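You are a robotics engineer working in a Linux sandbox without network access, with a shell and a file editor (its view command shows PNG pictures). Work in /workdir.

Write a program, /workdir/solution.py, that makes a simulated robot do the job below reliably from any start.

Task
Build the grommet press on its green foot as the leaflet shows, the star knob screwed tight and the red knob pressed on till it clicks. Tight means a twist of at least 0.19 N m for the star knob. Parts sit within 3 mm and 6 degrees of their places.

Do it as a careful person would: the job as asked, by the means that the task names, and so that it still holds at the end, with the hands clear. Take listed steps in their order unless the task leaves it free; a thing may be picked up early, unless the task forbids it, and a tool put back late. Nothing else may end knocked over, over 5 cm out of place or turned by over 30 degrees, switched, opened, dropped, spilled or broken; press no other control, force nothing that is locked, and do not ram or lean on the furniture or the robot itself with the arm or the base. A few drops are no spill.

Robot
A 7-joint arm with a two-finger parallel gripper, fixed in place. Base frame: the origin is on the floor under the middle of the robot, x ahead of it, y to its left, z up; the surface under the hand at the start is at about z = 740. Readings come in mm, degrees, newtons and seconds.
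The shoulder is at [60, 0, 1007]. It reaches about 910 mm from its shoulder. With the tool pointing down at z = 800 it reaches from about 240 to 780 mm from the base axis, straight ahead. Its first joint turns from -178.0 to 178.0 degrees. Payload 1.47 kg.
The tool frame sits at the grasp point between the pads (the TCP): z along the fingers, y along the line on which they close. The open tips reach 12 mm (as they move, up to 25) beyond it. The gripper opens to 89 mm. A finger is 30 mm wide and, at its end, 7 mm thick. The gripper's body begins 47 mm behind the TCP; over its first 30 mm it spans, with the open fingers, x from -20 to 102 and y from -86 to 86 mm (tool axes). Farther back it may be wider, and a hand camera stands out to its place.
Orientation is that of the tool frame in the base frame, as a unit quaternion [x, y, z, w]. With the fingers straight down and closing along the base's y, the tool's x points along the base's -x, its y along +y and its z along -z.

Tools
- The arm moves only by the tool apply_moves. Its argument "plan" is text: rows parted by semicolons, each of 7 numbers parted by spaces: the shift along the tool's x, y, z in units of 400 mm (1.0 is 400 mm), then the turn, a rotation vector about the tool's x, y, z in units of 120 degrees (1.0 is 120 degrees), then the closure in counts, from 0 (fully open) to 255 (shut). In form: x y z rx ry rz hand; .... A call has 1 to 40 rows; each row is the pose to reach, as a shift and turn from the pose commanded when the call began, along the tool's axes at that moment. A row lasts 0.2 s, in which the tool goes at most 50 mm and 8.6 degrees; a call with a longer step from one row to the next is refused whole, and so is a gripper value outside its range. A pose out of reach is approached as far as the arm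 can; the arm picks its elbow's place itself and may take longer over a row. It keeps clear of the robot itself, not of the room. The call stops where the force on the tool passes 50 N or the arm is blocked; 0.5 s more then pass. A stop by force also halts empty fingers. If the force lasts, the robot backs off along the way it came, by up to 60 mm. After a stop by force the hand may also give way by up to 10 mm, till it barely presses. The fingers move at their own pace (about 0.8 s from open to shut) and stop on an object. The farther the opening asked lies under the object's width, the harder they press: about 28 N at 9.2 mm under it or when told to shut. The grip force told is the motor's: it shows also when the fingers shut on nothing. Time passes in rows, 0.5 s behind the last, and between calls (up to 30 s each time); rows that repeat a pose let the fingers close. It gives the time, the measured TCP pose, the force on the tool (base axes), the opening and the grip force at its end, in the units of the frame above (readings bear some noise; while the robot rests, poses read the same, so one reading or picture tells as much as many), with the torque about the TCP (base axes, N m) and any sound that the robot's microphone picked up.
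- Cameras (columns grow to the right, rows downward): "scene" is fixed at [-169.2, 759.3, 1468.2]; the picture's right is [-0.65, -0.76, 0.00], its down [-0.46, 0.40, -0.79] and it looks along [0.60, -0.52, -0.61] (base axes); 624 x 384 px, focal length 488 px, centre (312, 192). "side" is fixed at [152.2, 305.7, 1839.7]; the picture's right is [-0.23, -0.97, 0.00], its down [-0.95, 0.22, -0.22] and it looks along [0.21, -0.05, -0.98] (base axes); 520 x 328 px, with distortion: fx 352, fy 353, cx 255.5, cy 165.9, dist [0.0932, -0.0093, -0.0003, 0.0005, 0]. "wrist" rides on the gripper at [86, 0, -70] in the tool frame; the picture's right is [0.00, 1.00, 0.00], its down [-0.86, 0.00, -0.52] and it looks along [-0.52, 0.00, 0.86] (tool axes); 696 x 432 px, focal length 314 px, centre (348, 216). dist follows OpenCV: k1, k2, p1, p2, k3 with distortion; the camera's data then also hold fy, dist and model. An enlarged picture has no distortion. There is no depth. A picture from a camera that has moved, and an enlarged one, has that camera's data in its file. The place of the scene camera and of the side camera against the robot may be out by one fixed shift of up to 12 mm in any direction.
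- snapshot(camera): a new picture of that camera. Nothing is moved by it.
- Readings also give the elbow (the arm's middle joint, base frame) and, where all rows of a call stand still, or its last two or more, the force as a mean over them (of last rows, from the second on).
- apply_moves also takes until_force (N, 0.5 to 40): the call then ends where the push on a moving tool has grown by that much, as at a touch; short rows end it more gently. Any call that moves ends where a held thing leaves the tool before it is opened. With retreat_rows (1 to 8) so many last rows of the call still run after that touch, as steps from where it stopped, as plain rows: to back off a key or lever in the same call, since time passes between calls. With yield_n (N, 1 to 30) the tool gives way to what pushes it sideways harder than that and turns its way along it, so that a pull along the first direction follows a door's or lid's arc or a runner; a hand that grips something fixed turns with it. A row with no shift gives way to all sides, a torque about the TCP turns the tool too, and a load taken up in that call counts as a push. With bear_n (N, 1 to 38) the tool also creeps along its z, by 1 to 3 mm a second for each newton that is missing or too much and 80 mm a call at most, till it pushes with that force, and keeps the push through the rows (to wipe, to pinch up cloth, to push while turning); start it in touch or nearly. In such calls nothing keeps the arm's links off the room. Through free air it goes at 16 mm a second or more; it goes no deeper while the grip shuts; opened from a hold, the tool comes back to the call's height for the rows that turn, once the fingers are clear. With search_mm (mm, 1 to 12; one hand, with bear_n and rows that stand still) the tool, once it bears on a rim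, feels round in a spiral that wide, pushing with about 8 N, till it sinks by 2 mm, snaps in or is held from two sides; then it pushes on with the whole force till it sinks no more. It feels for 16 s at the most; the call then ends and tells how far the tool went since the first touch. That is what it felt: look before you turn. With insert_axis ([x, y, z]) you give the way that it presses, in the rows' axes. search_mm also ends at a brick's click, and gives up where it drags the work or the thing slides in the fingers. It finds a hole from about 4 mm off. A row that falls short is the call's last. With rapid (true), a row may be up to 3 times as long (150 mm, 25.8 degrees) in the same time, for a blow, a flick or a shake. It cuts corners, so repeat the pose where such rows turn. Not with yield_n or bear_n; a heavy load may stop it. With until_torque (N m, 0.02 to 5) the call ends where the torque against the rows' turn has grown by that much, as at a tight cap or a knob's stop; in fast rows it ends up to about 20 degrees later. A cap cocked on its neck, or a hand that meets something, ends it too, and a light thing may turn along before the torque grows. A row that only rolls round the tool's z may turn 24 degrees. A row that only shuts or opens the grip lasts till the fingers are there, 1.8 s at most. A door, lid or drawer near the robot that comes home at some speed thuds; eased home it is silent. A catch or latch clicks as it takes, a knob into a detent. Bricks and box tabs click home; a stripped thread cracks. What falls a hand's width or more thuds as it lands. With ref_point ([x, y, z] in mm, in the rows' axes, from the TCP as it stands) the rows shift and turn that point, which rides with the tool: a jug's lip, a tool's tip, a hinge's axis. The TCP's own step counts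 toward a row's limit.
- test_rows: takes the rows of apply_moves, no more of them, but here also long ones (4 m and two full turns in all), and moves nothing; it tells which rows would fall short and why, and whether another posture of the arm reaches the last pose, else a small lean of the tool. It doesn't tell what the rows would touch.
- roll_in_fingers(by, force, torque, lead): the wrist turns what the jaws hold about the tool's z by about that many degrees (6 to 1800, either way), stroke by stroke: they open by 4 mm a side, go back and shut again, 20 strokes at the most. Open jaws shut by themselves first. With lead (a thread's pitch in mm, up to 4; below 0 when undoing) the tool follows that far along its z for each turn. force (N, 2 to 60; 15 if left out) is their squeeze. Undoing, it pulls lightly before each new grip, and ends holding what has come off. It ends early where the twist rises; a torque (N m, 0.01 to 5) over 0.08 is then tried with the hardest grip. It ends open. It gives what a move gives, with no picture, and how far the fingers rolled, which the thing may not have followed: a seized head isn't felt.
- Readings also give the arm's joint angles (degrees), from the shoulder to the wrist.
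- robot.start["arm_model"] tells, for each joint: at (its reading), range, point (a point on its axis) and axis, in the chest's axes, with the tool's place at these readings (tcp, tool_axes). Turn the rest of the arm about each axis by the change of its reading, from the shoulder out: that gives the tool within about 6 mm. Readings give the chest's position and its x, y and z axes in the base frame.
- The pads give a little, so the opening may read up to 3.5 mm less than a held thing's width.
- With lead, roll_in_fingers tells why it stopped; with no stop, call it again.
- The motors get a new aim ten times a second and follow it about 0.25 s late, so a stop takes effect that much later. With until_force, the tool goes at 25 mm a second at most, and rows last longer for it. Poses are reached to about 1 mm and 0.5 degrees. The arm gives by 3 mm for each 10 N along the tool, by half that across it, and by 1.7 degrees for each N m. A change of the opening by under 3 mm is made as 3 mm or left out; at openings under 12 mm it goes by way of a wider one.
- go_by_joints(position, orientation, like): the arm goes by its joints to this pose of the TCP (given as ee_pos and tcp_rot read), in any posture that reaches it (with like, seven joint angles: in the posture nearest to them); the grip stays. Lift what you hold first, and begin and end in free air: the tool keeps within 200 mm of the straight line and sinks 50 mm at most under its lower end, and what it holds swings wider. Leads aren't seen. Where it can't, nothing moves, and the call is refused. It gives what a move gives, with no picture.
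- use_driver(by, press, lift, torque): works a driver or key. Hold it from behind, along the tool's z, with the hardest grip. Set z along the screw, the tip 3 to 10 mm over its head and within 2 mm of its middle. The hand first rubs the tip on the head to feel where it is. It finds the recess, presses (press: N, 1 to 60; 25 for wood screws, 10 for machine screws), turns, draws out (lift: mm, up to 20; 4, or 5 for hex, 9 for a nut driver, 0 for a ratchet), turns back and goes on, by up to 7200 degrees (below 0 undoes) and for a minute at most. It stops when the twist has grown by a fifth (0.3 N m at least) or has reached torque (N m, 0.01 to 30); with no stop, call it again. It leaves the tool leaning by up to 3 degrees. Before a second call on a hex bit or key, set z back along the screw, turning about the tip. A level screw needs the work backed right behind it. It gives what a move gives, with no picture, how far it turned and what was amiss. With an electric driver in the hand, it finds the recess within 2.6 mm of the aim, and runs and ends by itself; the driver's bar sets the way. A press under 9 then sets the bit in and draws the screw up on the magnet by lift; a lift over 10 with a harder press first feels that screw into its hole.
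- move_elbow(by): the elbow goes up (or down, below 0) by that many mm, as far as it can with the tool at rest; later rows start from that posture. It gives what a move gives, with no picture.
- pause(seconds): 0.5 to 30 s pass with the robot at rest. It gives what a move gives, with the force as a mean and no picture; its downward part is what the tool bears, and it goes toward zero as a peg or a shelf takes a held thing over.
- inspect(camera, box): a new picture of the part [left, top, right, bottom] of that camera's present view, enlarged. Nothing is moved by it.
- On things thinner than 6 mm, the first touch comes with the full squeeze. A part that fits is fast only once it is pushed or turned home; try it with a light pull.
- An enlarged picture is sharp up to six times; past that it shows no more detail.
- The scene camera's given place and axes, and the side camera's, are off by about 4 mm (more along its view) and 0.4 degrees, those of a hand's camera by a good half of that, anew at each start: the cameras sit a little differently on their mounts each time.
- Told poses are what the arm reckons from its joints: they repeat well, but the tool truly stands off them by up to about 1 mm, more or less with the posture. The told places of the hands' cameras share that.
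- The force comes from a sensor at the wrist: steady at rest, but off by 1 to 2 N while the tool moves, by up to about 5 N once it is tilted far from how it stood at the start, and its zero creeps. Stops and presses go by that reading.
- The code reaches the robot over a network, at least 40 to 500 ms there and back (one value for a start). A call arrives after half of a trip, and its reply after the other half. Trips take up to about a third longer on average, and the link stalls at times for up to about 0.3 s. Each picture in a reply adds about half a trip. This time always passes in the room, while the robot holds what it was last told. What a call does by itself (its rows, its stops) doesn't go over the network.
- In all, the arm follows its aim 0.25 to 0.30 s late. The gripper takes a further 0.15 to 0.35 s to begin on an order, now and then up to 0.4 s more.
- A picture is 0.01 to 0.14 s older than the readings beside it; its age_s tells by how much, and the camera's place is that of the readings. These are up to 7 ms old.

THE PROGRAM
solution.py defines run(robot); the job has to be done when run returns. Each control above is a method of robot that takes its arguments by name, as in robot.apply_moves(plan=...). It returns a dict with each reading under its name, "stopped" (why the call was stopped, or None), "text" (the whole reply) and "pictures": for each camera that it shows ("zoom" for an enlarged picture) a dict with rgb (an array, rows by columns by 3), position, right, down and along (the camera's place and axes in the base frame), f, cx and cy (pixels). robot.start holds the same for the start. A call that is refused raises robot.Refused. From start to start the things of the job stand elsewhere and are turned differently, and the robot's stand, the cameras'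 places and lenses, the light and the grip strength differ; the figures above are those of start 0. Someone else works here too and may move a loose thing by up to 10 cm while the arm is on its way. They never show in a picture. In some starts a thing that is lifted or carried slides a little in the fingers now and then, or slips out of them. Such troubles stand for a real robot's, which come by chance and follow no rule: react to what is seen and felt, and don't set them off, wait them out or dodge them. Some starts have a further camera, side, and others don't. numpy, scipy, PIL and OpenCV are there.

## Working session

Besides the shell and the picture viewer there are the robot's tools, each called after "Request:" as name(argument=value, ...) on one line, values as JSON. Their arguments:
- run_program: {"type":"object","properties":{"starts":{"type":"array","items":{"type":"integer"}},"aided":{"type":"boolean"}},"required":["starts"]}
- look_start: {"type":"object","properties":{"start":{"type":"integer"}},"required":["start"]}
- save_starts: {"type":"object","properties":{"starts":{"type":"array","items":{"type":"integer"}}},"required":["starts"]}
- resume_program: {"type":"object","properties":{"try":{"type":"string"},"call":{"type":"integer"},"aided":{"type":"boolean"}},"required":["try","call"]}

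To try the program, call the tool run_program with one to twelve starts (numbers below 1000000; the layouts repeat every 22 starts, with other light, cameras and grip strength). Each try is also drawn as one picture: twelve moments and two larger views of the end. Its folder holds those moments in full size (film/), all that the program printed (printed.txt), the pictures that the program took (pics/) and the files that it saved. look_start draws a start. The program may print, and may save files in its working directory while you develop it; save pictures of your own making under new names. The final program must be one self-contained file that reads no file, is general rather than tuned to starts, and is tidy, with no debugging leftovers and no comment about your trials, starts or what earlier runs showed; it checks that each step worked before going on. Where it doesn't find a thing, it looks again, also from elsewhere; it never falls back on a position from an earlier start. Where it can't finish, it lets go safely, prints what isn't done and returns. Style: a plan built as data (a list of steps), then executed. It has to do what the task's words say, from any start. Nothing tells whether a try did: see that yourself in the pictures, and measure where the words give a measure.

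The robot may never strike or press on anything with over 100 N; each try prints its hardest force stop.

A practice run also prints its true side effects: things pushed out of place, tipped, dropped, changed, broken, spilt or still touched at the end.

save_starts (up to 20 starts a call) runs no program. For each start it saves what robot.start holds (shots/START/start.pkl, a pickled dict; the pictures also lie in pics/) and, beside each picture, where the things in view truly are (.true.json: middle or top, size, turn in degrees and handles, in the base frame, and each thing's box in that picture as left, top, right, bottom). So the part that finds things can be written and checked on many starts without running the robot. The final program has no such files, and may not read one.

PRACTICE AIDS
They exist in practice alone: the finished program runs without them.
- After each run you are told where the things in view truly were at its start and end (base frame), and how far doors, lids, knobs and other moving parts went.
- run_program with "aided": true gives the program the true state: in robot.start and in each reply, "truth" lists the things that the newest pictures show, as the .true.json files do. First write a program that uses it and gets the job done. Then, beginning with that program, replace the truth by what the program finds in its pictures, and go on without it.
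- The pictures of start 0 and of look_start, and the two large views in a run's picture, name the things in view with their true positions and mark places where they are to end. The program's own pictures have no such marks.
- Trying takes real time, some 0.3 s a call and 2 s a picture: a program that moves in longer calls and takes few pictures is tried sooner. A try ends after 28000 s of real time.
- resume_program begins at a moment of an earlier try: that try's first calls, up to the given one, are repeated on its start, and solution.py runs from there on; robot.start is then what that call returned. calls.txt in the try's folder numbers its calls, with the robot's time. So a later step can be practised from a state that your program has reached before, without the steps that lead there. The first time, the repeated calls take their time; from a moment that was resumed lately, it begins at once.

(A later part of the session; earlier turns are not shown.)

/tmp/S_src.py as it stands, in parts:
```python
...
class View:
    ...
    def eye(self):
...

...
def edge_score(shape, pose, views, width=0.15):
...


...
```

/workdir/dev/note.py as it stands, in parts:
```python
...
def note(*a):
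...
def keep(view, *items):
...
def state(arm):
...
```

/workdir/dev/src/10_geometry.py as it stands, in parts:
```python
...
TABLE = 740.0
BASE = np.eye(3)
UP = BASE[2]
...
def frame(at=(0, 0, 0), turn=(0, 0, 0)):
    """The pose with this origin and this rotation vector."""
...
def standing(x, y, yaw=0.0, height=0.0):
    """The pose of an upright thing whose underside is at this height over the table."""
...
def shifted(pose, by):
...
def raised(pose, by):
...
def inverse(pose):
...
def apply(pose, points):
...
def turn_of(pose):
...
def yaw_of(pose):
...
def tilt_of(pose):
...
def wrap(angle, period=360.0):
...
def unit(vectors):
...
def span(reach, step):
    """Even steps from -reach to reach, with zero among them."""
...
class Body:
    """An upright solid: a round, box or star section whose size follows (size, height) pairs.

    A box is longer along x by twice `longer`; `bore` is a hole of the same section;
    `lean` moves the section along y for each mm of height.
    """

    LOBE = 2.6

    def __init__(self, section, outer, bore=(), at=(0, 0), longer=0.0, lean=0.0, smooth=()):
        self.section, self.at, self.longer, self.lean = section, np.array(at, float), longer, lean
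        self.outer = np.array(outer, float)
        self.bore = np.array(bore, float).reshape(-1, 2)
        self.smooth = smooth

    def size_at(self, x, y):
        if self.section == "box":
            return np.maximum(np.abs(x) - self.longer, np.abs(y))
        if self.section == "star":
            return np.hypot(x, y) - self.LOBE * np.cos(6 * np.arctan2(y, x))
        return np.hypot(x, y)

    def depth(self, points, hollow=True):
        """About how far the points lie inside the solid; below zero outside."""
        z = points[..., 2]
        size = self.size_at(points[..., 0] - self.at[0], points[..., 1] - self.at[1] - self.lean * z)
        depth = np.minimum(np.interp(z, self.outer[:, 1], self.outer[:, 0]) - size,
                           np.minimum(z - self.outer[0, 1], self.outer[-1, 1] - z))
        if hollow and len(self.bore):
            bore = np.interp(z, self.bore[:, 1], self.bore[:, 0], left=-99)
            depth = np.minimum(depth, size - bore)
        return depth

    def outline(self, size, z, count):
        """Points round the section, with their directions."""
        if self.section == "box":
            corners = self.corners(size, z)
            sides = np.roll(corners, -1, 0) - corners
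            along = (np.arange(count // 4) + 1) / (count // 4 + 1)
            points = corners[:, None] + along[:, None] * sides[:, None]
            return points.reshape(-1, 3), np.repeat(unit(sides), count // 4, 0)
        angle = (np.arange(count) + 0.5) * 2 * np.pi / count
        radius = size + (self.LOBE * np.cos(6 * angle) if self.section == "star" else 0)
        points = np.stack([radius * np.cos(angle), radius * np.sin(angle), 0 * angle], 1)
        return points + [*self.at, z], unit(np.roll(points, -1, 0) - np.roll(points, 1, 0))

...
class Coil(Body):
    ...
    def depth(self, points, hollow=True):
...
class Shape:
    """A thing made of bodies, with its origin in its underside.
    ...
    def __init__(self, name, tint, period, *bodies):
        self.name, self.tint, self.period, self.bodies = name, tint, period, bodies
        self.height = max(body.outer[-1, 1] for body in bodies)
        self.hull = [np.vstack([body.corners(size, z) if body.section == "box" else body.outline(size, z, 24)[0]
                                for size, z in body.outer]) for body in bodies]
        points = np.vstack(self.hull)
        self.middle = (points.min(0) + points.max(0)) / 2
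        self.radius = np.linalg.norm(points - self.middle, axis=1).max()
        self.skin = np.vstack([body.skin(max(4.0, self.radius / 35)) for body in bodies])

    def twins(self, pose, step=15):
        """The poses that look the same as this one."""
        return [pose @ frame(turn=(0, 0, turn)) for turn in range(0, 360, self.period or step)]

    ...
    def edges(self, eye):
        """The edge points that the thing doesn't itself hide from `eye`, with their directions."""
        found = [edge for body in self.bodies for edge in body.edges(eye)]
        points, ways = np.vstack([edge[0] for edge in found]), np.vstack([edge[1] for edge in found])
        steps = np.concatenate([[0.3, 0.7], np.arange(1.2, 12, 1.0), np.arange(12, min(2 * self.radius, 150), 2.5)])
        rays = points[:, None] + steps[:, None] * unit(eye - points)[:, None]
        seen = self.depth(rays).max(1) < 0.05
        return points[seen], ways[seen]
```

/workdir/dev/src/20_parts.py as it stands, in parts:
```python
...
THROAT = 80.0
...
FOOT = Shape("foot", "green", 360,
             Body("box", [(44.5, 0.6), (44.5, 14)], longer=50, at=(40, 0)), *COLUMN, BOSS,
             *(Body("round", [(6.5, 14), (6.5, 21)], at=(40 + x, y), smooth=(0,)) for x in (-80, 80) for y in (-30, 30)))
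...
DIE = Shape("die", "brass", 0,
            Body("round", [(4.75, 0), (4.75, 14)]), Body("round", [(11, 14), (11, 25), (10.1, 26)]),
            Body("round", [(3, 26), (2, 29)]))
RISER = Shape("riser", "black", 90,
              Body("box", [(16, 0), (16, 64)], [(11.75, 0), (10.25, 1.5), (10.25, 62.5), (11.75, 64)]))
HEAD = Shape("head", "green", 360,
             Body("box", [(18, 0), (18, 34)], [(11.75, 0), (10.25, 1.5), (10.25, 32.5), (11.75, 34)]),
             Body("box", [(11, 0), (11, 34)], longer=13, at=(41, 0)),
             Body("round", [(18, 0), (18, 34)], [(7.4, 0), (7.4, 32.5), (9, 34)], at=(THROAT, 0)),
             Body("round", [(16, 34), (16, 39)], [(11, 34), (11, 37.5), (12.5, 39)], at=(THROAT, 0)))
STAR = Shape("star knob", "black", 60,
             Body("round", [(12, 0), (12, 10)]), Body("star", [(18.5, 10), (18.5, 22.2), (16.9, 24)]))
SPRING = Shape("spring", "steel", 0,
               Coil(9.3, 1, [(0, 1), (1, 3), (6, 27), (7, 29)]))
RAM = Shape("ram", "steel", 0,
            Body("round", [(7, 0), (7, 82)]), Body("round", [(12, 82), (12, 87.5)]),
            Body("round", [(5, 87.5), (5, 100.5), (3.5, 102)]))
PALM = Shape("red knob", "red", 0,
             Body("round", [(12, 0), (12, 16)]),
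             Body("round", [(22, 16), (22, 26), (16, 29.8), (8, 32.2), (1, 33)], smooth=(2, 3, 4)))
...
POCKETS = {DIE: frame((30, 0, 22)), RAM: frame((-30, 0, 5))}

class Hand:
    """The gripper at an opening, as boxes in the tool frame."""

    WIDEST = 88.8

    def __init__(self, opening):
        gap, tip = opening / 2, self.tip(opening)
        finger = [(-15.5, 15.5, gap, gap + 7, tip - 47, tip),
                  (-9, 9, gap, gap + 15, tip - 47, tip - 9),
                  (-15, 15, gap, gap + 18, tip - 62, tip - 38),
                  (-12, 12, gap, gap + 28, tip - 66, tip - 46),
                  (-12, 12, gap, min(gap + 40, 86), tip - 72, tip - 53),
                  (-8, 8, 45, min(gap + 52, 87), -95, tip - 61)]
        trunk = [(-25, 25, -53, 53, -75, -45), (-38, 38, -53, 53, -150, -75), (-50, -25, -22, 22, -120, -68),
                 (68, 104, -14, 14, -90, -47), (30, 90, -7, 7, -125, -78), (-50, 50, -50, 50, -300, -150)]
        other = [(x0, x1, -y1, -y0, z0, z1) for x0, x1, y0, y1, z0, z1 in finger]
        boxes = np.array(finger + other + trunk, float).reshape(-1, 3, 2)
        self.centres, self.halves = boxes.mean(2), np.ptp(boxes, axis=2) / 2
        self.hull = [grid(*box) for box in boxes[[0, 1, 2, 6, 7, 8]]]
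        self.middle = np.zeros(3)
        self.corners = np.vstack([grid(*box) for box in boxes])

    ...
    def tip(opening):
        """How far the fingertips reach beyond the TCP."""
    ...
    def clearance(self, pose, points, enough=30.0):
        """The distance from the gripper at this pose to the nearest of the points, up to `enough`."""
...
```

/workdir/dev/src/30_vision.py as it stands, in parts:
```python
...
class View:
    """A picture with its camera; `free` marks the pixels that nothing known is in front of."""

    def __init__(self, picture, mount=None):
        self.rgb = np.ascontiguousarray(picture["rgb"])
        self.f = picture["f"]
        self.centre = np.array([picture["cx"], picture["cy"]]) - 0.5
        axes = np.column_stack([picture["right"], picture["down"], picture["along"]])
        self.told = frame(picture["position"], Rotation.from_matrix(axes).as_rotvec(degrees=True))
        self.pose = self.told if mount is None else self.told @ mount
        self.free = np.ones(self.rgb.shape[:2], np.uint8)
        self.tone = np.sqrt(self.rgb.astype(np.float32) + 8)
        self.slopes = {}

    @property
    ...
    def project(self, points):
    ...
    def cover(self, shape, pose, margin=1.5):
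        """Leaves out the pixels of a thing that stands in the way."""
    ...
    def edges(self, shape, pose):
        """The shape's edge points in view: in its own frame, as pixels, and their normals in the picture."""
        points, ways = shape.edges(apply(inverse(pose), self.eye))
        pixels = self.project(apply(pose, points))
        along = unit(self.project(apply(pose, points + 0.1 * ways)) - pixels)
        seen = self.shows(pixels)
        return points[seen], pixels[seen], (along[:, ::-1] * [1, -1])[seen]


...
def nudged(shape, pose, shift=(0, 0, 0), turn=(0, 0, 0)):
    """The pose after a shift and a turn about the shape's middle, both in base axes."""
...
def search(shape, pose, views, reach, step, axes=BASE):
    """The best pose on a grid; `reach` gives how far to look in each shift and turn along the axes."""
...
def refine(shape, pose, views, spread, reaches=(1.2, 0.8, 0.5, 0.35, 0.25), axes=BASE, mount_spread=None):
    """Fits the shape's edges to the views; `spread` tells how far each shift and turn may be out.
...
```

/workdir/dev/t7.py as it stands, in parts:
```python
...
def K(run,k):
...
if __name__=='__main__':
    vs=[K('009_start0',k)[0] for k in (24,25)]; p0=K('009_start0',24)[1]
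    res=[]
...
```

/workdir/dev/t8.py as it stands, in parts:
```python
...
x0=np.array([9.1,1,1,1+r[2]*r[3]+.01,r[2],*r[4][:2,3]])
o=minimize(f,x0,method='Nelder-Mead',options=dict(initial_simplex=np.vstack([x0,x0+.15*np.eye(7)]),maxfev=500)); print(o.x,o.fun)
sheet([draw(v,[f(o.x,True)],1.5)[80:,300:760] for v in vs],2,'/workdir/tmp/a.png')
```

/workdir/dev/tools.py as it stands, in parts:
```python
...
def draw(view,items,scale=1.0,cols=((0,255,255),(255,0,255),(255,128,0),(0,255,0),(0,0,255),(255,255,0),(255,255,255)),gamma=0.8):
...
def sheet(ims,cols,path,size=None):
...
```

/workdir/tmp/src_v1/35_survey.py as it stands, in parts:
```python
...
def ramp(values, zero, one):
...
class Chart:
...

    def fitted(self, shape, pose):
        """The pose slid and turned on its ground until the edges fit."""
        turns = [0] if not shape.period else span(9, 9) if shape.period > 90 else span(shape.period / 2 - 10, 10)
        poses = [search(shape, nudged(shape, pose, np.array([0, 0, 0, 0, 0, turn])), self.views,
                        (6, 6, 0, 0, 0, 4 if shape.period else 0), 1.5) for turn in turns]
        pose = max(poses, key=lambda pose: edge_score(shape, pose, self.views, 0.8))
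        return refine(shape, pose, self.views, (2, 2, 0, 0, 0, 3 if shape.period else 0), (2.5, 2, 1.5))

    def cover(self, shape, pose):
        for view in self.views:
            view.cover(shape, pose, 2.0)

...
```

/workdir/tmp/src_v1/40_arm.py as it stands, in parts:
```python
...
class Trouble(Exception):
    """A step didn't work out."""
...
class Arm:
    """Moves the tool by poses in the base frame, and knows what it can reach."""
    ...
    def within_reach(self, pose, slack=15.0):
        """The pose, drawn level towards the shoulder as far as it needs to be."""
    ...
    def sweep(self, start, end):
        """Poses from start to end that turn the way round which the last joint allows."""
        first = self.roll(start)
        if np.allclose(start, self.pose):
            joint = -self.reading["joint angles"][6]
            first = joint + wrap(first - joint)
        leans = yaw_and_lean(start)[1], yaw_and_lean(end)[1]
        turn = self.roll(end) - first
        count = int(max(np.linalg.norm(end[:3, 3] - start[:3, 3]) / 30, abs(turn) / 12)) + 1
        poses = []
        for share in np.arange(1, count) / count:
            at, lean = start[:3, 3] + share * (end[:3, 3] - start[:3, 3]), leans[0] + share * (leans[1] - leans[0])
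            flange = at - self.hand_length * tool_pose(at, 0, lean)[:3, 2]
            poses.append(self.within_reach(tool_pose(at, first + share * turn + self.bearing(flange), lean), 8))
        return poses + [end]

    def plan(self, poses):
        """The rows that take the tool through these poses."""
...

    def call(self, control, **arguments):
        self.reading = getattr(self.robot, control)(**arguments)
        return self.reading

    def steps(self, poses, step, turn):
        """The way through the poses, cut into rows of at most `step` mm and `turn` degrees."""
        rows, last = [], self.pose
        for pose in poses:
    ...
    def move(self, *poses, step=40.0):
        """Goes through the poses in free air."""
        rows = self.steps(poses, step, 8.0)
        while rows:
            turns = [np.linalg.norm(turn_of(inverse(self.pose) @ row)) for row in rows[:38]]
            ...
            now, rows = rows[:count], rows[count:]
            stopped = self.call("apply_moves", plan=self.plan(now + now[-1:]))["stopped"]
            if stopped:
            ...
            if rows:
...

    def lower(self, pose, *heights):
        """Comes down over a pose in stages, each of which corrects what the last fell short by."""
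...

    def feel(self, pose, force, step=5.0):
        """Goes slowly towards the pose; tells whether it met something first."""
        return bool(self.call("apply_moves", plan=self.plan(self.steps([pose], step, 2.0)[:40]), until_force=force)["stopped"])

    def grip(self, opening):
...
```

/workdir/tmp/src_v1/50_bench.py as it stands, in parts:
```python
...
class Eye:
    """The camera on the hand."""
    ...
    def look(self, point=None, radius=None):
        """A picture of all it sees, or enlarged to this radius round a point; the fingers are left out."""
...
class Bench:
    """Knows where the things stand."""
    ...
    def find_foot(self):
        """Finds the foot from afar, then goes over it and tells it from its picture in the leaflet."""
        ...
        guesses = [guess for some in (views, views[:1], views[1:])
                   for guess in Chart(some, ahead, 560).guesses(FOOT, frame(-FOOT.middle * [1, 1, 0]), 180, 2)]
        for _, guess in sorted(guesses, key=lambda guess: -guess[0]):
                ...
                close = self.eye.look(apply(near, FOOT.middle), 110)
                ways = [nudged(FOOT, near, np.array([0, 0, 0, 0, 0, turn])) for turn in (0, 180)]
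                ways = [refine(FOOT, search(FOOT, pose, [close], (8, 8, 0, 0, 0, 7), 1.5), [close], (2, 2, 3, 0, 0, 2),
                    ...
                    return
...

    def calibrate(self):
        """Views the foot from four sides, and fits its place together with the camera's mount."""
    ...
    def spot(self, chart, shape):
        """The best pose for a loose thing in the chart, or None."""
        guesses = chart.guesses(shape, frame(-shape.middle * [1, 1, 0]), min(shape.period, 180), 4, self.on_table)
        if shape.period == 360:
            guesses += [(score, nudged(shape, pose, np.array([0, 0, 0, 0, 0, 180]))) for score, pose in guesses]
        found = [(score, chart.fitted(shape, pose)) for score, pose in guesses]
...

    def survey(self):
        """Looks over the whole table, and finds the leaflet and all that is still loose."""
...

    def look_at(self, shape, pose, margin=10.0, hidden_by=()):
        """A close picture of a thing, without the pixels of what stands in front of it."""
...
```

View /workdir/tmp/a.png

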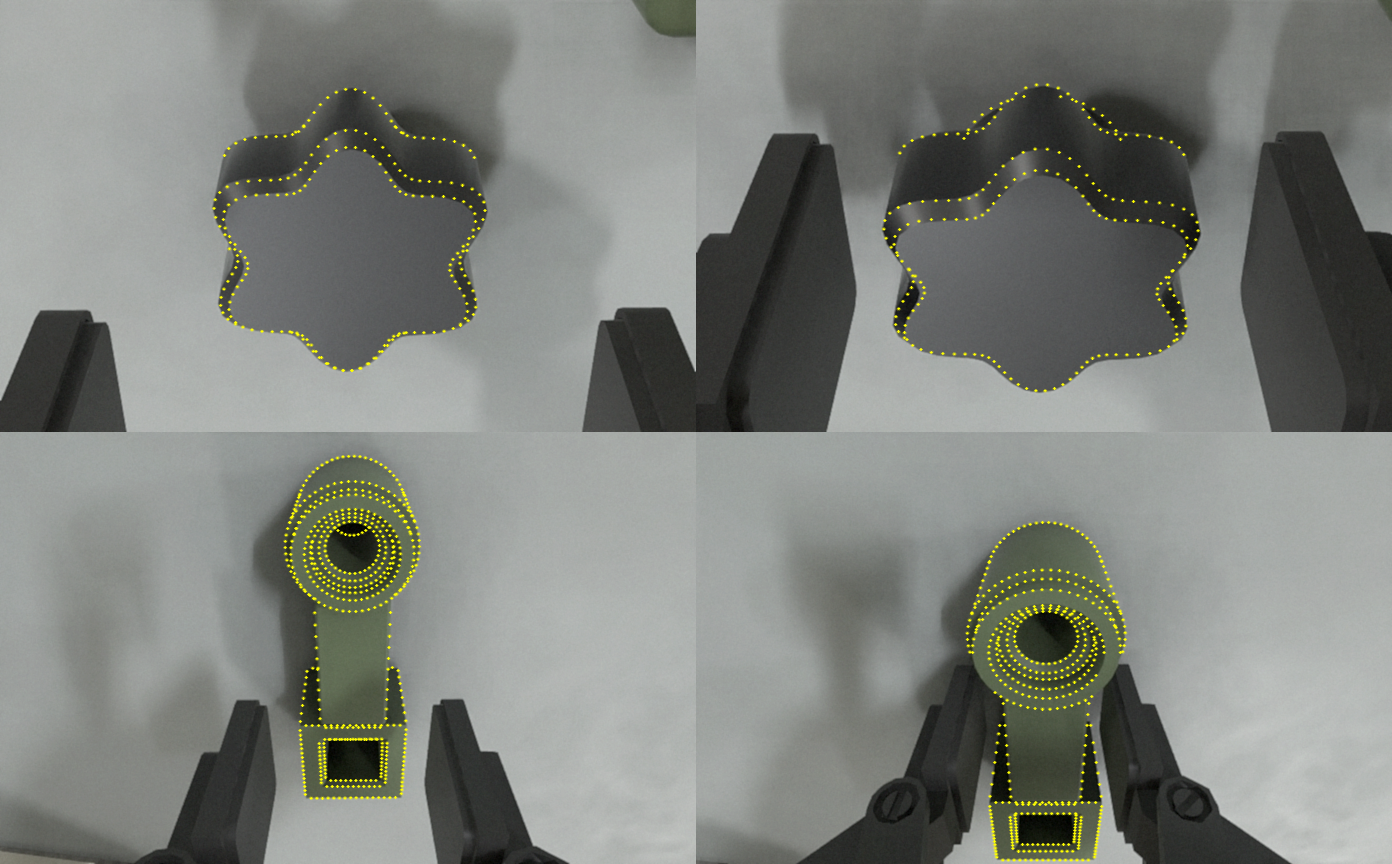

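```bash
cd /workdir/dev && python3 - <<'EOF'
p='src/10_geometry.py'; s=open(p).read()
s=s.replace('''    LOBE = 2.6
''','''    LOBES = (2.6, 0.0)
''')
s=s.replace('''    def size_at(self, x, y):''','''    def bulge(self, angle):
        return self.LOBES[0] * np.cos(6 * angle) + self.LOBES[1] * np.cos(12 * angle) if self.section == "star" else 0.0

    def size_at(self, x, y):''')
s=s.replace('''        if self.section == "star":
            return np.hypot(x, y) - self.LOBE * np.cos(6 * np.arctan2(y, x))
        return np.hypot(x, y)
''','''        return np.hypot(x, y) - (self.bulge(np.arctan2(y, x)) if self.section == "star" else 0)
''')
s=s.replace('''size + (self.LOBE * np.cos(6 * angle) if self.section == "star" else 0)''','size + self.bulge(angle)')
open(p,'w').write(s)
p='src/20_parts.py'; s=open(p).read()
s=s.replace('[(7.4, 0), (7.4, 32.5), (9, 34)]','[(7.25, 0), (7.25, 32.4), (8.8, 34)]').replace('[(11, 34), (11, 37.5), (12.5, 39)]','[(11.2, 34), (11.2, 37.4), (12.8, 39)]')
open(p,'w').write(s)
EOF
cat > t9.py <<'EOF'
from t7 import *
from scipy.optimize import minimize
vs=[K('009_start0',k)[0] for k in (18,19)]; p0=K('009_start0',18)[1]
def f(x,show=False):
    Body.LOBES=(x[0],x[1]); sh=Shape('s','black',60,Body("round", [(x[8], 0), (x[8], 10)]), Body("star", [(x[2], 10), (x[2], x[3]), (x[4], 24)]))
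    p=standing(x[5],x[6],x[7],.1)
    if show: return sh,p
    return -edge_score(sh,p,vs,.2)
x0=np.array([2.5,0,18.6,22.3,17,*p0[:2,3],yaw_of(p0),11])
o=minimize(f,x0,method='Nelder-Mead',options=dict(initial_simplex=np.vstack([x0,x0-.25*np.eye(9)]),maxfev=900)); print(o.x,o.fun,edge_score(*f(o.x,True),vs))
sheet([draw(v,[f(o.x,True)],1.5)[80:,250:800] for v in vs],2,'/workdir/tmp/a.png')
EOF
python3 t9.py
```

```text
[  2.3    0.02  18.99  22.16  17.03 435.01 106.21  88.3   10.76] -0.7992535562763206 0.7831279711564232
```

View /workdir/tmp/a.png

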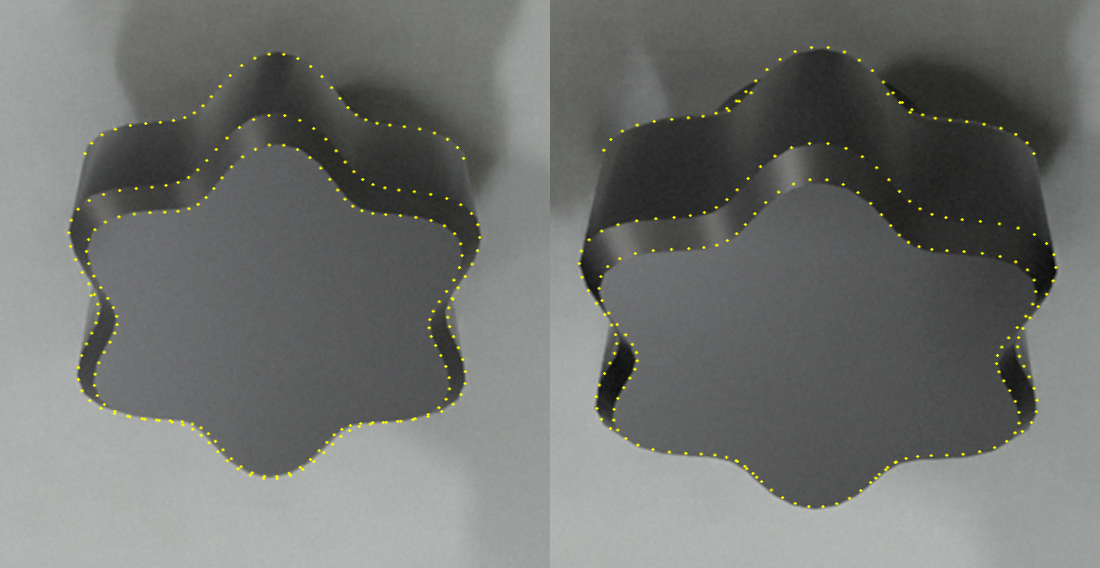

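```bash
cd /workdir/dev && python3 - <<'EOF'
p='src/10_geometry.py'; s=open(p).read()
s=s.replace('''    LOBES = (2.6, 0.0)
''','''    LOBE = 2.3
''')
s=s.replace('''    def bulge(self, angle):
        return self.LOBES[0] * np.cos(6 * angle) + self.LOBES[1] * np.cos(12 * angle) if self.section == "star" else 0.0

''','')
s=s.replace('''        return np.hypot(x, y) - (self.bulge(np.arctan2(y, x)) if self.section == "star" else 0)
''','''        if self.section == "star":
            return np.hypot(x, y) - self.LOBE * np.cos(6 * np.arctan2(y, x))
        return np.hypot(x, y)
''')
s=s.replace('size + self.bulge(angle)','''size + (self.LOBE * np.cos(6 * angle) if self.section == "star" else 0)''')
s=s.replace('''        self.middle = (points.min(0) + points.max(0)) / 2
''','''        self.middle = (points.min(0) + points.max(0)) / 2
        self.corners = points
''')
a=s.index('    def twins('); b=s.index('    def depth(self, points, hollow=True):\n        return np.max(')
s=s[:a]+'''    def twins(self, pose):
        """The poses that look the same as this one; a tilted round thing's first twin has its y level."""
        level = np.degrees(np.arctan2(pose[2, 1], pose[2, 0])) if not self.period and 5 < tilt_of(pose) < 175 else 0
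        return [pose @ frame(turn=(0, 0, level + turn)) for turn in range(0, 360, self.period or 15)]

    def twin_like(self, pose, other):
        """The twin of the pose that is turned most like the other pose."""
        between = inverse(pose) @ other
        turn = np.degrees(np.arctan2(between[1, 0] - between[0, 1], between[0, 0] + between[1, 1]))
        return pose @ frame(turn=(0, 0, turn - (wrap(turn, self.period) if self.period else 0)))

    def resting(self, turn):
        """The pose that lays the thing, turned so, on the plane z = 0 with its middle over the origin."""
        pose = frame(turn=turn)
        return shifted(pose, -np.append(apply(pose, self.middle)[:2], apply(pose, self.corners)[:, 2].min()))

'''+s[b:]
s=s.replace('''        steps = np.concatenate([[0.3, 0.7], np.arange(1.2, 12, 1.0), np.arange(12, min(2 * self.radius, 150), 2.5)])
        rays = points[:, None] + steps[:, None] * unit(eye - points)[:, None]
        seen = self.depth(rays).max(1) < 0.05
        return points[seen], ways[seen]
''','''        seen = ~self.hides(points, eye, min(2 * self.radius, 150), 0.05)
        return points[seen], ways[seen]

    def hides(self, points, eye, within, by):
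        """Which points' sight lines to `eye` cut the thing deeper than `by`, within this distance of them."""
        steps = np.concatenate([[0.3, 0.7], np.arange(1.2, 12, 1.0), np.arange(12, within, 2.5)])
        return self.depth(points[:, None] + steps[:, None] * unit(eye - points)[:, None]).max(1) > by
''')
open(p,'w').write(s)

p='src/20_parts.py'; s=open(p).read()
s=s.replace('Body("round", [(12, 0), (12, 10)]), Body("star", [(18.5, 10), (18.5, 22.2), (16.9, 24)])','Body("round", [(11, 0), (11, 10)]), Body("star", [(19, 10), (19, 22.1), (17, 24)])')
s=s.replace('''

class Hand:''','''
# Where the pads may meet a part, the line they close along, and how wide it is there; the first is for fitting.
Grip = namedtuple("Grip", "at axis width")
ACROSS = (0, 1, 0)
GRIPS = {DIE: [Grip((0, 0, 21), ACROSS, 22)],
         RISER: [Grip((0, 0, 56), ACROSS, 32)],
         HEAD: [Grip((41, 0, 17), ACROSS, 22)],
         STAR: [Grip((0, 0, 17), ACROSS, 36.5)],
         SPRING: [Grip((0, 0, 20), ACROSS, 20.6)],
         RAM: [Grip((0, 0, 85), ACROSS, 24)],
         PALM: [Grip((0, 0, 21), ACROSS, 44)]}


class Hand:''')
s=s.replace('''    WIDEST = 88.8
''','''    WIDEST, PAD = 88.8, 15.5
''').replace('finger = [(-15.5, 15.5, gap','finger = [(-self.PAD, self.PAD, gap')
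open(p,'w').write(s)

p='src/30_vision.py'; s=open(p).read()
s=s.replace('''    """A picture with its camera; `free` marks the pixels that nothing known is in front of."""
''','''    """A picture with its camera.

    `free` marks the pixels that are of use, and `others` lists things that may hide the one that is looked at.
    """
''')
s=s.replace('''        self.slopes = {}
''','''        self.slopes, self.others = {}, []
''')
s=s.replace('''        pixels = self.project(apply(pose, points))
        along = unit(''','''        for other, other_pose in self.others:
            seen = ~other.hides(apply(inverse(other_pose) @ pose, points), apply(inverse(other_pose), self.eye), 120, 0.5)
            points, ways = points[seen], ways[seen]
        pixels = self.project(apply(pose, points))
        along = unit(''')
s+='''

def fitted(shape, pose, views, reach, step, axes=BASE, spread=None):
    """The pose searched for within `reach`, then refined; `spread` is as in refine."""
    if spread is None:
        spread = np.minimum(reach, step * np.array([1, 1, 1, 2, 2, 2]))
    pose = search(shape, pose, views, reach, step, axes)
    return refine(shape, pose, views, spread, step * np.array([1.5, 1, 0.6, 0.45, 0.35]), axes)
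'''
open(p,'w').write(s)

p='src/35_survey.py'; s=open(p).read()
a=s.index('    def fitted(self'); b=s.index('    def cover(self, shape, pose):')
s=s[:a]+'''    def fitted(self, shape, pose):
        """The pose slid and turned on its ground until the edges fit."""
        turn = 180 if shape is SPRING else min(shape.period, 30) / 2 if shape.period > 90 else shape.period / 2
        pose = search(shape, pose, self.views, (6, 6, 0, 0, 0, turn), 1.5)
        return refine(shape, pose, self.views, (2, 2, 0, 0, 0, 3 if turn else 0), (2.5, 2, 1.5))

'''+s[b:]
open(p,'w').write(s)

p='src/50_bench.py'; s=open(p).read()
s=s.replace('nudged(FOOT, near, np.array([0, 0, 0, 0, 0, turn]))','nudged(FOOT, near, turn=(0, 0, turn))')
s=s.replace('nudged(shape, pose, np.array([0, 0, 0, 0, 0, 180]))','nudged(shape, pose, turn=(0, 0, 180))')
s=s.replace('frame(-FOOT.middle * [1, 1, 0])','FOOT.resting((0, 0, 0))').replace('frame(-shape.middle * [1, 1, 0])','shape.resting((0, 0, 0))')
a=s.index('    def look_at(')
s=s[:a]+'''    def look_at(self, shape, point, radius):
        """A close picture round a point, set up for fitting this thing."""
        view = self.eye.look(point, radius)
        view.others = [(other, pose) for other, pose in self.poses.items() if other is not shape
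                       and np.linalg.norm(apply(pose, other.skin) - point, axis=1).min() < 60]
        return view

    def look_closely(self, shape, pose, margin):
        return self.look_at(shape, apply(pose, shape.middle), shape.radius + margin)
'''
open(p,'w').write(s)

p='src/40_arm.py'; s=open(p).read()
s=s.replace('''        count = int(max(np.linalg.norm(end[:3, 3] - start[:3, 3]) / 30, abs(turn) / 12)) + 1
''','''        far = np.linalg.norm(end[:3, 3] - start[:3, 3])
        count = int(max(far / 20, abs(turn) / 7, np.linalg.norm(leans[1] - leans[0]) / 5)) + 1
''')
s=s.replace('''    def call(self, control, **arguments):
        self.reading = getattr(self.robot, control)(**arguments)
        return self.reading
''','''    def call(self, control, **arguments):
        """Uses a control of the robot; gives the reason why it stopped, if it did."""
        self.reading = getattr(self.robot, control)(**arguments)
        if "left the tool" in (self.reading["stopped"] or ""):
            raise Trouble("the part slipped out of the fingers")
        return self.reading["stopped"]
''')
s=s.replace('plan=self.plan(now + now[-1:]))["stopped"]','plan=self.plan(now + now[-1:]))')
s=s.replace('''    def feel(self, pose, force, step=5.0):
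        """Goes slowly towards the pose; tells whether it met something first."""
        return bool(self.call("apply_moves", plan=self.plan(self.steps([pose], step, 2.0)[:40]), until_force=force)["stopped"])
''','''    def feel(self, pose, force, step=5.0, **manner):
        """Goes slowly towards the pose; tells whether it met something first."""
        return bool(self.call("apply_moves", plan=self.plan(self.steps([pose], step, 2.0)[:40]), until_force=force, **manner))
''')
open(p,'w').write(s)
EOF
cat > src/55_planner.py <<'EOF'


# ---------------------------------------------------------------- planning grasps and ways

# Where a part is to go: the poses to choose from, the height that the fingers must stay above,
# how far over its place it may be let go, and what a degree of lean costs there.
Goal = namedtuple("Goal", "poses floor spare fuss")
# The part's pose, the tool's pose in the part's frame, the part's width, and the opening to come with.
Grasp = namedtuple("Grasp", "merit pose hold width opening")


def bite_limit(pose, width, floor):
    """How far the fingertips may go on from this pose before a corner of theirs comes down to the floor."""
    return (pose[2, 3] - Hand.PAD * abs(pose[2, 0]) - (width / 2 + 16) * abs(pose[2, 1]) - floor) / -pose[2, 2]


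def lean_of(pose):
    return 180 - tilt_of(pose)


class Planner:
    """Chooses grasps and ways that keep the hand clear of what stands on the table."""

    ROOMY, BITE, STEEPEST, NO_WAY = 16.0, 12.0, 61.0, -30.0

    def __init__(self, arm, bench):
        self.arm, self.bench = arm, bench

    def room(self, pose, hand, points, rise):
        """The merit of coming straight down to a tool pose: mostly the gap that it leaves to the points."""
        slack, roll = min(self.arm.slack(pose), self.arm.slack(raised(pose, rise))), abs(self.arm.roll(pose))
        lowest = apply(pose, hand.corners)[:, 2].min()
        if slack < 4 or roll > self.arm.ROLL_LIMIT or lowest < TABLE + 1:
            return -99.0
        points = points[points[:, 2] > lowest - 0.5]
        gap = min(hand.clearance(raised(pose, by), points, self.ROOMY) for by in np.linspace(0, rise, int(rise / 25) + 2))
        return gap - 4 * ramp(slack, 15, 4) - 6 * ramp(roll, 140, 172) - roll / 200 - 60 * (gap < 1.4)

    def near(self, part, pose):
        points = self.bench.points(part)
        return points[np.linalg.norm(points[:, :2] - pose[:2, 3], axis=1) < 330]

    def short_of(self, goal, hold, width):
        """How far over its place the part has to stay for the fingers to keep above the goal's floor."""
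        pose = goal.poses[0] @ hold
        return max(0.0, (Hand.tip(width) - bite_limit(pose, width, goal.floor)) * -pose[2, 2])

    def destination(self, part, goal, hold, width):
        """The goal's pose that leaves the hand most room, with its merit."""
        hand, short, points = Hand(width + 10), self.short_of(goal, hold, width), self.near(part, goal.poses[0])
        return max(((self.room(raised(pose @ hold, short), hand, points, 75) - short / 2, pose) for pose in goal.poses),
                   key=lambda option: option[0])

    def holds(self, part, grips, goal):
        """The holds that suit the part both where it lies and at its goal, as grasps with their own merits."""
        points, found = self.bench.points(part), {}
        for grip, pose, side in product(grips, part.twins(self.bench.poses[part]), (1, -1)):
            middle, across = apply(pose, grip.at), side * pose[:3, :3] @ grip.axis
            if abs(across[2]) > 0.4 or abs(goal.poses[0][2, :3] @ grip.axis) > 0.2:
                continue
            down = unit(across[2] * across - UP)
            upright = frame(middle)
            upright[:3, :3] = np.column_stack([np.cross(across, down), across, down])
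            under = points[(np.linalg.norm(points[:, :2] - middle[:2], axis=1) < 20) & (points[:, 2] < middle[2] - 3), 2]
            ground = under.max(initial=TABLE) + 1.8
            for lean, offset in product(span(60, 5), (0, 4, -4, 8, -8)):
                here = upright @ frame(turn=(0, lean, 0)) @ frame((offset, 0, 0))
                there = goal.poses[0] @ inverse(pose) @ here
                if max(lean_of(here), lean_of(there)) > self.STEEPEST or (offset and lean_of(here) + lean_of(there) < 22):
                    continue
                limit = bite_limit(there, grip.width, goal.floor)
                bite = min(self.BITE, bite_limit(here, grip.width, ground), max(limit, min(5, limit - goal.spare / there[2, 2])))
                if bite >= 2:
                    tool = here @ frame((0, 0, bite - Hand.tip(grip.width)))
                    merit = 1.5 * min(bite, 6) - abs(offset) / 4 - 20 * abs(across[2]) - lean_of(here) / 20 - goal.fuss * lean_of(there)
                    found[(np.round(tool, 1) + 0).tobytes()] = Grasp(merit, pose, inverse(pose) @ tool, grip.width, None)
        return sorted(found.values(), key=lambda grasp: -grasp.merit)

    def grasp(self, part, grips, goal):
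        """The grasp that leaves the hand most room both where the part lies and where it goes; None if none does."""
        points, own = self.near(part, self.bench.poses[part]), apply(self.bench.poses[part], part.skin)
        best, hands, rooms = Grasp(self.NO_WAY, *[None] * 4), {}, {}
        for grasp in self.holds(part, grips, goal):
            if grasp.merit + 1.1 * self.ROOMY <= best.merit:
                break
            tool = grasp.pose @ grasp.hold
            for gap in (9, 4):
                opening = grasp.width + 2 * gap
                hand = hands.get(opening) or hands.setdefault(opening, Hand(opening))
                rise = self.rise(part, grasp.pose, tool)
                here = self.room(tool, hand, points, rise)
                bound = grasp.merit - (9 - gap) + here + (here + self.ROOMY) / 20
                if bound <= best.merit or min(hand.clearance(raised(tool, by), own, 3) for by in np.arange(0, rise, 15)) < 2:
                    continue
                key = (np.round(grasp.hold, 1) + 0).tobytes()
                if key not in rooms:
                    rooms[key] = self.destination(part, goal, grasp.hold, grasp.width)[0]
                merit = grasp.merit - (9 - gap) + min(here, rooms[key]) + (here + rooms[key]) / 20
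                if merit > best.merit:
                    best = grasp._replace(merit=merit, opening=opening)
        if best.pose is not None:
            note("grasp", part.name, best.merit, "roll", self.arm.roll(best.pose @ best.hold), "lean", lean_of(best.pose @ best.hold),
                 lean_of(goal.poses[0] @ best.hold), "hold", best.hold[:3, 3], "opening", best.opening, "slack", self.arm.slack(best.pose @ best.hold))
            return best
        return None

    @staticmethod
    def rise(part, pose, tool):
        """How far over this tool pose the fingertips are well above the part."""
        return apply(pose, part.corners)[:, 2].max() + 22 - apply(tool, [(x, 0, 25) for x in (-15, 15)])[:, 2].min()

    def clear_height(self, pose, hand, load, points):
        """The lowest height of the tool at which the hand and its load pass well clear of everything."""
        lowest = apply(pose, np.vstack([hand.corners, load]))[:, 2].min()
        for height in pose[2, 3] + TABLE - lowest + np.arange(22, 400, 12):
            there = raised(pose, height - pose[2, 3])
            hit = False
            if len(load):
                box = apply(inverse(there), points)
                hit = ((box > load.min(0) - 18) & (box < load.max(0) + 18)).all(1).any()
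            if not hit and hand.clearance(there, points, 18.0) >= 18:
                break
        return height

    def way(self, goal, part=None, hold=None):
        """Poses up, across and down to a goal. A part is carried no higher than it takes to pass over what's on the way."""
        hand, points = Hand(self.arm.opening), self.bench.points(part)
        load = np.zeros((0, 3)) if part is None else apply(inverse(hold), part.corners)
        poses = [self.arm.pose] + self.arm.sweep(self.arm.pose, goal)
        heights = np.array([self.clear_height(pose, hand, load, points) for pose in poses])
        if part is None:
            heights[:] = max(heights.max(), TABLE + 160, min(poses[0][2, 3], goal[2, 3]))
        else:
            foot = apply(self.bench.poses[FOOT], FOOT.skin)[:, :2]
            for index, pose in enumerate(poses):
                if np.linalg.norm(foot - apply(pose @ inverse(hold), part.middle)[:2], axis=1).min() < 45:
                    heights[index] = max(heights[index], goal[2, 3])
        way = []
        for index in range(1, len(poses)):
            height = heights[max(index - 2, 0):index + 2].max()
            for pose in poses[index - 1:index + 1]:
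                pose = self.arm.within_reach(raised(pose, height - pose[2, 3]), 3)
                if not way or np.abs(pose - way[-1]).max() > 1e-3:
                    way.append(pose)
        return way + [goal]
EOF
cat > src/60_build.py <<'EOF'


# ---------------------------------------------------------------- picking and fitting

# `at`: the part's place on the thing that takes it; `depth`: how far it slides in;
# `floor`: how far down the seated part the fingers may reach; `finish`: what is done to it once it is on.
Step = namedtuple("Step", "part onto at depth floor finish")


class Builder:
    """Picks the parts and fits them."""

    HOVER = 24.0

    def __init__(self, robot):
        self.arm = Arm(robot)
        self.eye = Eye(self.arm)
        self.bench = Bench(self.arm, self.eye)
        self.planner = Planner(self.arm, self.bench)
        self.poses = self.bench.poses
        self.part = self.hold = None

    @property
    def held(self):
        """The pose of the part in the hand."""
        return self.arm.pose @ inverse(self.hold)

    def travel(self, goal):
        self.arm.move(*self.planner.way(goal, self.part, self.hold), step=25.0 if self.part else 45.0)

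    def seat(self, step):
        seat = self.poses[step.onto] @ frame(step.at)
        return Goal(step.part.twins(seat), seat[2, 3] + step.floor, 0.0, 0.5)

    def measure(self, part, reach):
        """Corrects the pose of a resting part from a close picture."""
        pose = self.poses[part]
        view = self.bench.look_closely(part, pose, reach + 5)
        turn = 0 if not part.period and part is not SPRING and tilt_of(pose) < 5 else 1.5 * reach
        if part is SPRING and reach > 3:
            pose = max((search(part, pose @ frame(turn=(0, 0, spin)), [view], (reach, reach, 0, 0, 0, 0), 0.7)
                        for spin in range(0, 360, 20)), key=lambda pose: edge_score(part, pose, [view], 0.3))
        pose = fitted(part, pose, [view], (reach, reach, 0, 0, 0, turn), 0.7, spread=(0.7, 0.7, 0.3, 0, 0, min(turn, 3)))
        score = edge_score(part, pose, [view])
        note("measure", part.name, pose[:3, 3], yaw_of(pose), "moved", (pose - self.poses[part])[:3, 3], "score", score, keep(view, (part, pose)))
        if score < 0.45:
            raise Trouble(f"the {part.name} isn't where it was seen")
        self.poses[part] = pose
        return pose

    def pick(self, part, grasp):
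        arm = self.arm
        rise = self.planner.rise(part, grasp.pose, grasp.pose @ grasp.hold)
        self.travel(raised(grasp.pose @ grasp.hold, rise))
        arm.grip(grasp.opening)
        tool = part.twin_like(self.measure(part, 7), grasp.pose) @ grasp.hold
        arm.lower(tool, rise - 9, rise - 18)
        if arm.feel(tool, 5):
            raise Trouble(f"the fingers met something beside the {part.name}")
        pose = self.measure(part, 2)
        note("miss", (inverse(arm.pose) @ part.twin_like(pose, grasp.pose) @ grasp.hold)[:3, 3])
        width = arm.grip(0)
        note("width", width, state(arm))
        if abs(width - grasp.width) > 3:
            raise Trouble(f"the fingers didn't close on the {part.name}")
        self.part, self.hold = part, inverse(pose) @ arm.pose
        self.hold = self.hold @ frame((0, apply(inverse(arm.pose), apply(pose, part.middle))[1], 0))
        if arm.feel(raised(arm.pose, 8 + (36 - POCKETS[part][2, 3] if part in POCKETS else 0)), 25):
            raise Trouble(f"the {part.name} didn't come free")

    def check_hold(self):
        """Measures how the part sits in the fingers, where it may have slid and swung."""
        part, pose, axes = self.part, self.held, self.arm.pose[:3, :3]
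        view = self.bench.look_closely(part, raised(pose, -3), 10)
        view.others = []
        spread = (0.7, 0.3, 0.7, 0.3, 1.5, 0.5 if part.period else 0)
        found = [fitted(part, pose, [view], (1.5, 0, 1.5, 0, 0, 0), 0.5, axes, spread),
                 fitted(part, raised(pose, -5), [view], (5, 0, 8, 0, 9, 0), 0.8, axes, spread)]
        scores = [edge_score(part, pose, [view]) for pose in found]
        best = found[int(scores[1] > scores[0] + 0.02)]
        change = inverse(self.arm.pose) @ best @ self.hold
        note("in hand", part.name, (apply(best, part.middle) - apply(pose, part.middle)) @ axes, turn_of(change), scores, keep(view, (part, best)))
        if max(scores) < 0.45:
            raise Trouble(f"the {part.name} sits askew in the fingers")
        self.hold = inverse(best) @ self.arm.pose

    def check_target(self, step, seat):
        """The seat, corrected by a picture of the thing that takes the part."""
        onto, pose = step.onto, self.poses[step.onto]
        self.poses[self.part] = self.held
        view = self.bench.look_at(onto, seat[:3, 3] + min(step.depth, 60) * UP, 70 if onto is FOOT else 50)
        view.cover(self.part, self.held)
        found = refine(onto, pose, [view], (0.7, 0.7, 0.4, 0, 0, 0.4 if onto.period else 0))
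        score = edge_score(onto, found, [view])
        note("target", onto.name, (found @ inverse(pose) @ seat - seat)[:3, 3], yaw_of(found) - yaw_of(pose), score, keep(view, (onto, found)))
        return found @ inverse(pose) @ seat if score > 0.45 else seat

    def bring(self, step):
        """Carries the part over its seat and lines it up there; gives the seat."""
        seat = self.planner.destination(step.part, self.seat(step), self.hold, self.arm.opening)[1]
        self.travel(raised(seat @ self.hold, step.depth + self.HOVER))
        self.check_hold()
        seat = self.check_target(step, seat)
        self.arm.lower(seat @ self.hold, step.depth + 14, step.depth + 5)
        note("over", (inverse(seat) @ self.held)[:3, 3], state(self.arm))
        return seat

    def insert(self, step, seat):
        self.arm.feel(raised(seat @ self.hold, -3), 15)
        gap = inverse(seat) @ self.held
        note("inserted", gap[:3, 3], turn_of(gap), state(self.arm), self.arm.reading["stopped"])

    def release(self, width):
        part, pose = self.part, self.held
        self.arm.grip(width + 14)
        self.part = self.hold = None
        self.arm.feel(raised(self.arm.pose, self.planner.rise(part, pose, self.arm.pose)), 8)

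    def fit(self, step):
        part = step.part
        grasp = self.planner.grasp(part, GRIPS[part][:1], self.seat(step))
        if grasp is None:
            raise Trouble(f"there's no room to take the {part.name}")
        self.pick(part, grasp)
        seat = self.bring(step)
        self.insert(step, seat)
        self.poses[part] = seat
        if step.finish:
            step.finish(self, step)
        self.release(grasp.width)
        self.measure(part, 4)
        self.bench.built.append(part)

    def screw(self, step):
        for _ in range(4):
            stopped = self.arm.call("roll_in_fingers", by=1440, force=20, torque=0.3, lead=1.5)
            note("screw", state(self.arm), {k: v for k, v in self.arm.reading.items() if k in ("stopped", "fingers rolled", "strokes", "sound")})
            if stopped:
                break

    def click(self, step):
        self.arm.feel(raised(self.arm.pose, -35), 38)
        note("click", state(self.arm), self.arm.reading["text"])


PLAN = (Step(DIE, FOOT, (THROAT, 0, 18), 14, 15.8, None),
        Step(RISER, FOOT, (0, 0, 16), 114, 48, None),
        Step(HEAD, FOOT, (0, 0, 80), 50, 6, None),
        Step(STAR, FOOT, (0, 0, 114), 16, 6, Builder.screw),
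        Step(SPRING, HEAD, (THROAT, 0, 34), 5, 8, None),
        Step(RAM, HEAD, (THROAT, 0, -18), 82, 60, None),
        Step(PALM, RAM, (0, 0, 87.5), 14.5, 4, Builder.click))
EOF
cat > exp1.py <<'EOF'
def truth(robot, part):
    for t in robot.snapshot(camera='wrist').get('truth', []):
        if part.name.split()[0].replace('red','palm') in t['name'] and 'holder' not in t['name']: note('TRUTH', t)
def extra(r): return {k: v for k, v in r.items() if k not in ('truth','pictures','text','clock','ee_pos','tcp_rot','ft_force','wrist_torque','opening','grip_force','joint angles','elbow','chest position','chest axes','mean force',"joints allow a turn about the tool's z of")}
def run(robot):
    b = Builder(robot); arm = b.arm
    b.bench.find_foot(); b.bench.calibrate(); b.bench.survey()
    for step in PLAN[:3]:
        note('==', step.part.name, state(arm))
        grasp = b.planner.grasp(step.part, GRIPS[step.part][:1], b.seat(step))
        b.pick(step.part, grasp)
        seat = b.bring(step)
        entry = {DIE: 14, RISER: 97, HEAD: 33}[step.part]
        def rep(w):
            gap = inverse(seat) @ b.held; note('   ', w, gap[:3, 3], turn_of(gap), state(arm)[:90], extra(arm.reading))
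        for off in ((1.5, 0), (0, 2.5)):
            for how in ('force', 'yield', 'search'):
                s = seat @ frame((*off, 0))
                arm.lower(s @ b.hold, entry + 8, entry + 4)
                goal = raised(s @ b.hold, max(entry - 20, -2))
                note(off, how)
                if how == 'force': arm.feel(goal, 20); rep('a')
                if how == 'yield': arm.feel(goal, 15, yield_n=2); rep('a')
                if how == 'search':
                    arm.feel(goal, 5); rep('a')
                    arm.call('apply_moves', plan=arm.plan([arm.pose] * 3), bear_n=10, search_mm=4); rep('b')
                arm.move(raised(arm.pose, entry + 12 - (inverse(seat) @ b.held)[2, 3]), step=8)
        arm.lower(seat @ b.hold, entry + 8, entry + 4)
        arm.feel(raised(seat @ b.hold, -3), 15, yield_n=2); rep('final')
        b.poses[step.part] = seat
        b.release(grasp.width); b.measure(step.part, 4); b.bench.built.append(step.part)
EOF
./build.sh exp1.py
```

```text
(no output)
```

Request:
run_program(starts=[1], aided=true)

```text
start 1: the program crashed; ended at 156 s after 76 calls; force stops 0; side effects: none; picture: runs/010_start1/film.png
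truly, at the start (base frame, mm): brass die middle [491.0, 333.0, 776.0], turned -112.0 degrees; square riser middle [552.0, -25.0, 772.0], turned 172.0 degrees; press head middle [657.0, 33.0, 759.0], turned 6.0 degrees; return spring middle [669.0, 295.0, 755.0], turned 41.0 degrees; steel ram middle [514.0, 388.0, 796.0], turned -112.0 degrees; star knob middle [781.0, 20.0, 752.0], turned -105.0 degrees; palm knob middle [578.0, 555.0, 756.0], turned 17.0 degrees
truly, at the end (base frame, mm): brass die middle [620.0, 220.0, 772.0], turned -106.0 degrees; square riser middle [607.0, -43.0, 756.0], turned 59.0 degrees; press head middle [657.0, 33.0, 759.0], turned 6.0 degrees; return spring middle [669.0, 295.0, 755.0], turned 41.0 degrees; steel ram middle [514.0, 389.0, 796.0], turned -113.0 degrees; star knob middle [781.0, 20.0, 752.0], turned -105.0 degrees; palm knob middle [578.0, 555.0, 756.0], turned 17.0 degrees; die holder middle [503.0, 361.0, 758.0], turned -113.0 degrees; leaflet middle [832.0, 290.0, 873.0], turned -90.0 degrees
truly, parts that move: light switch rocker turns from -7 (shut) to 7 (open) degrees: 7 at the start, 7 to 7 on the way, 7 at the end
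Traceback (most recent call last):
  File "solution.py", line 1237, in run
    seat = b.bring(step)
  File "solution.py", line 1154, in bring
    self.travel(raised(seat @ self.hold, step.depth + self.HOVER))
    ~~~~~~~~~~~^^^^^^^^^^^^^^^^^^^^^^^^^^^^^^^^^^^^^^^^^^^^^^^^^^^
  File "solution.py", line 1082, in travel
    self.arm.move(*self.planner.way(goal, self.part, self.hold), step=25.0 if self.part else 45.0)
    ~~~~~~~~~~~~~^^^^^^^^^^^^^^^^^^^^^^^^^^^^^^^^^^^^^^^^^^^^^^^^^^^^^^^^^^^^^^^^^^^^^^^^^^^^^^^^^
  File "solution.py", line 724, in move
    stopped = self.call("apply_moves", plan=self.plan(now + now[-1:]))
  File "solution.py", line 704, in call
    raise Trouble("the part slipped out of the fingers")
<run_path>.Trouble: the part slipped out of the fingers
```

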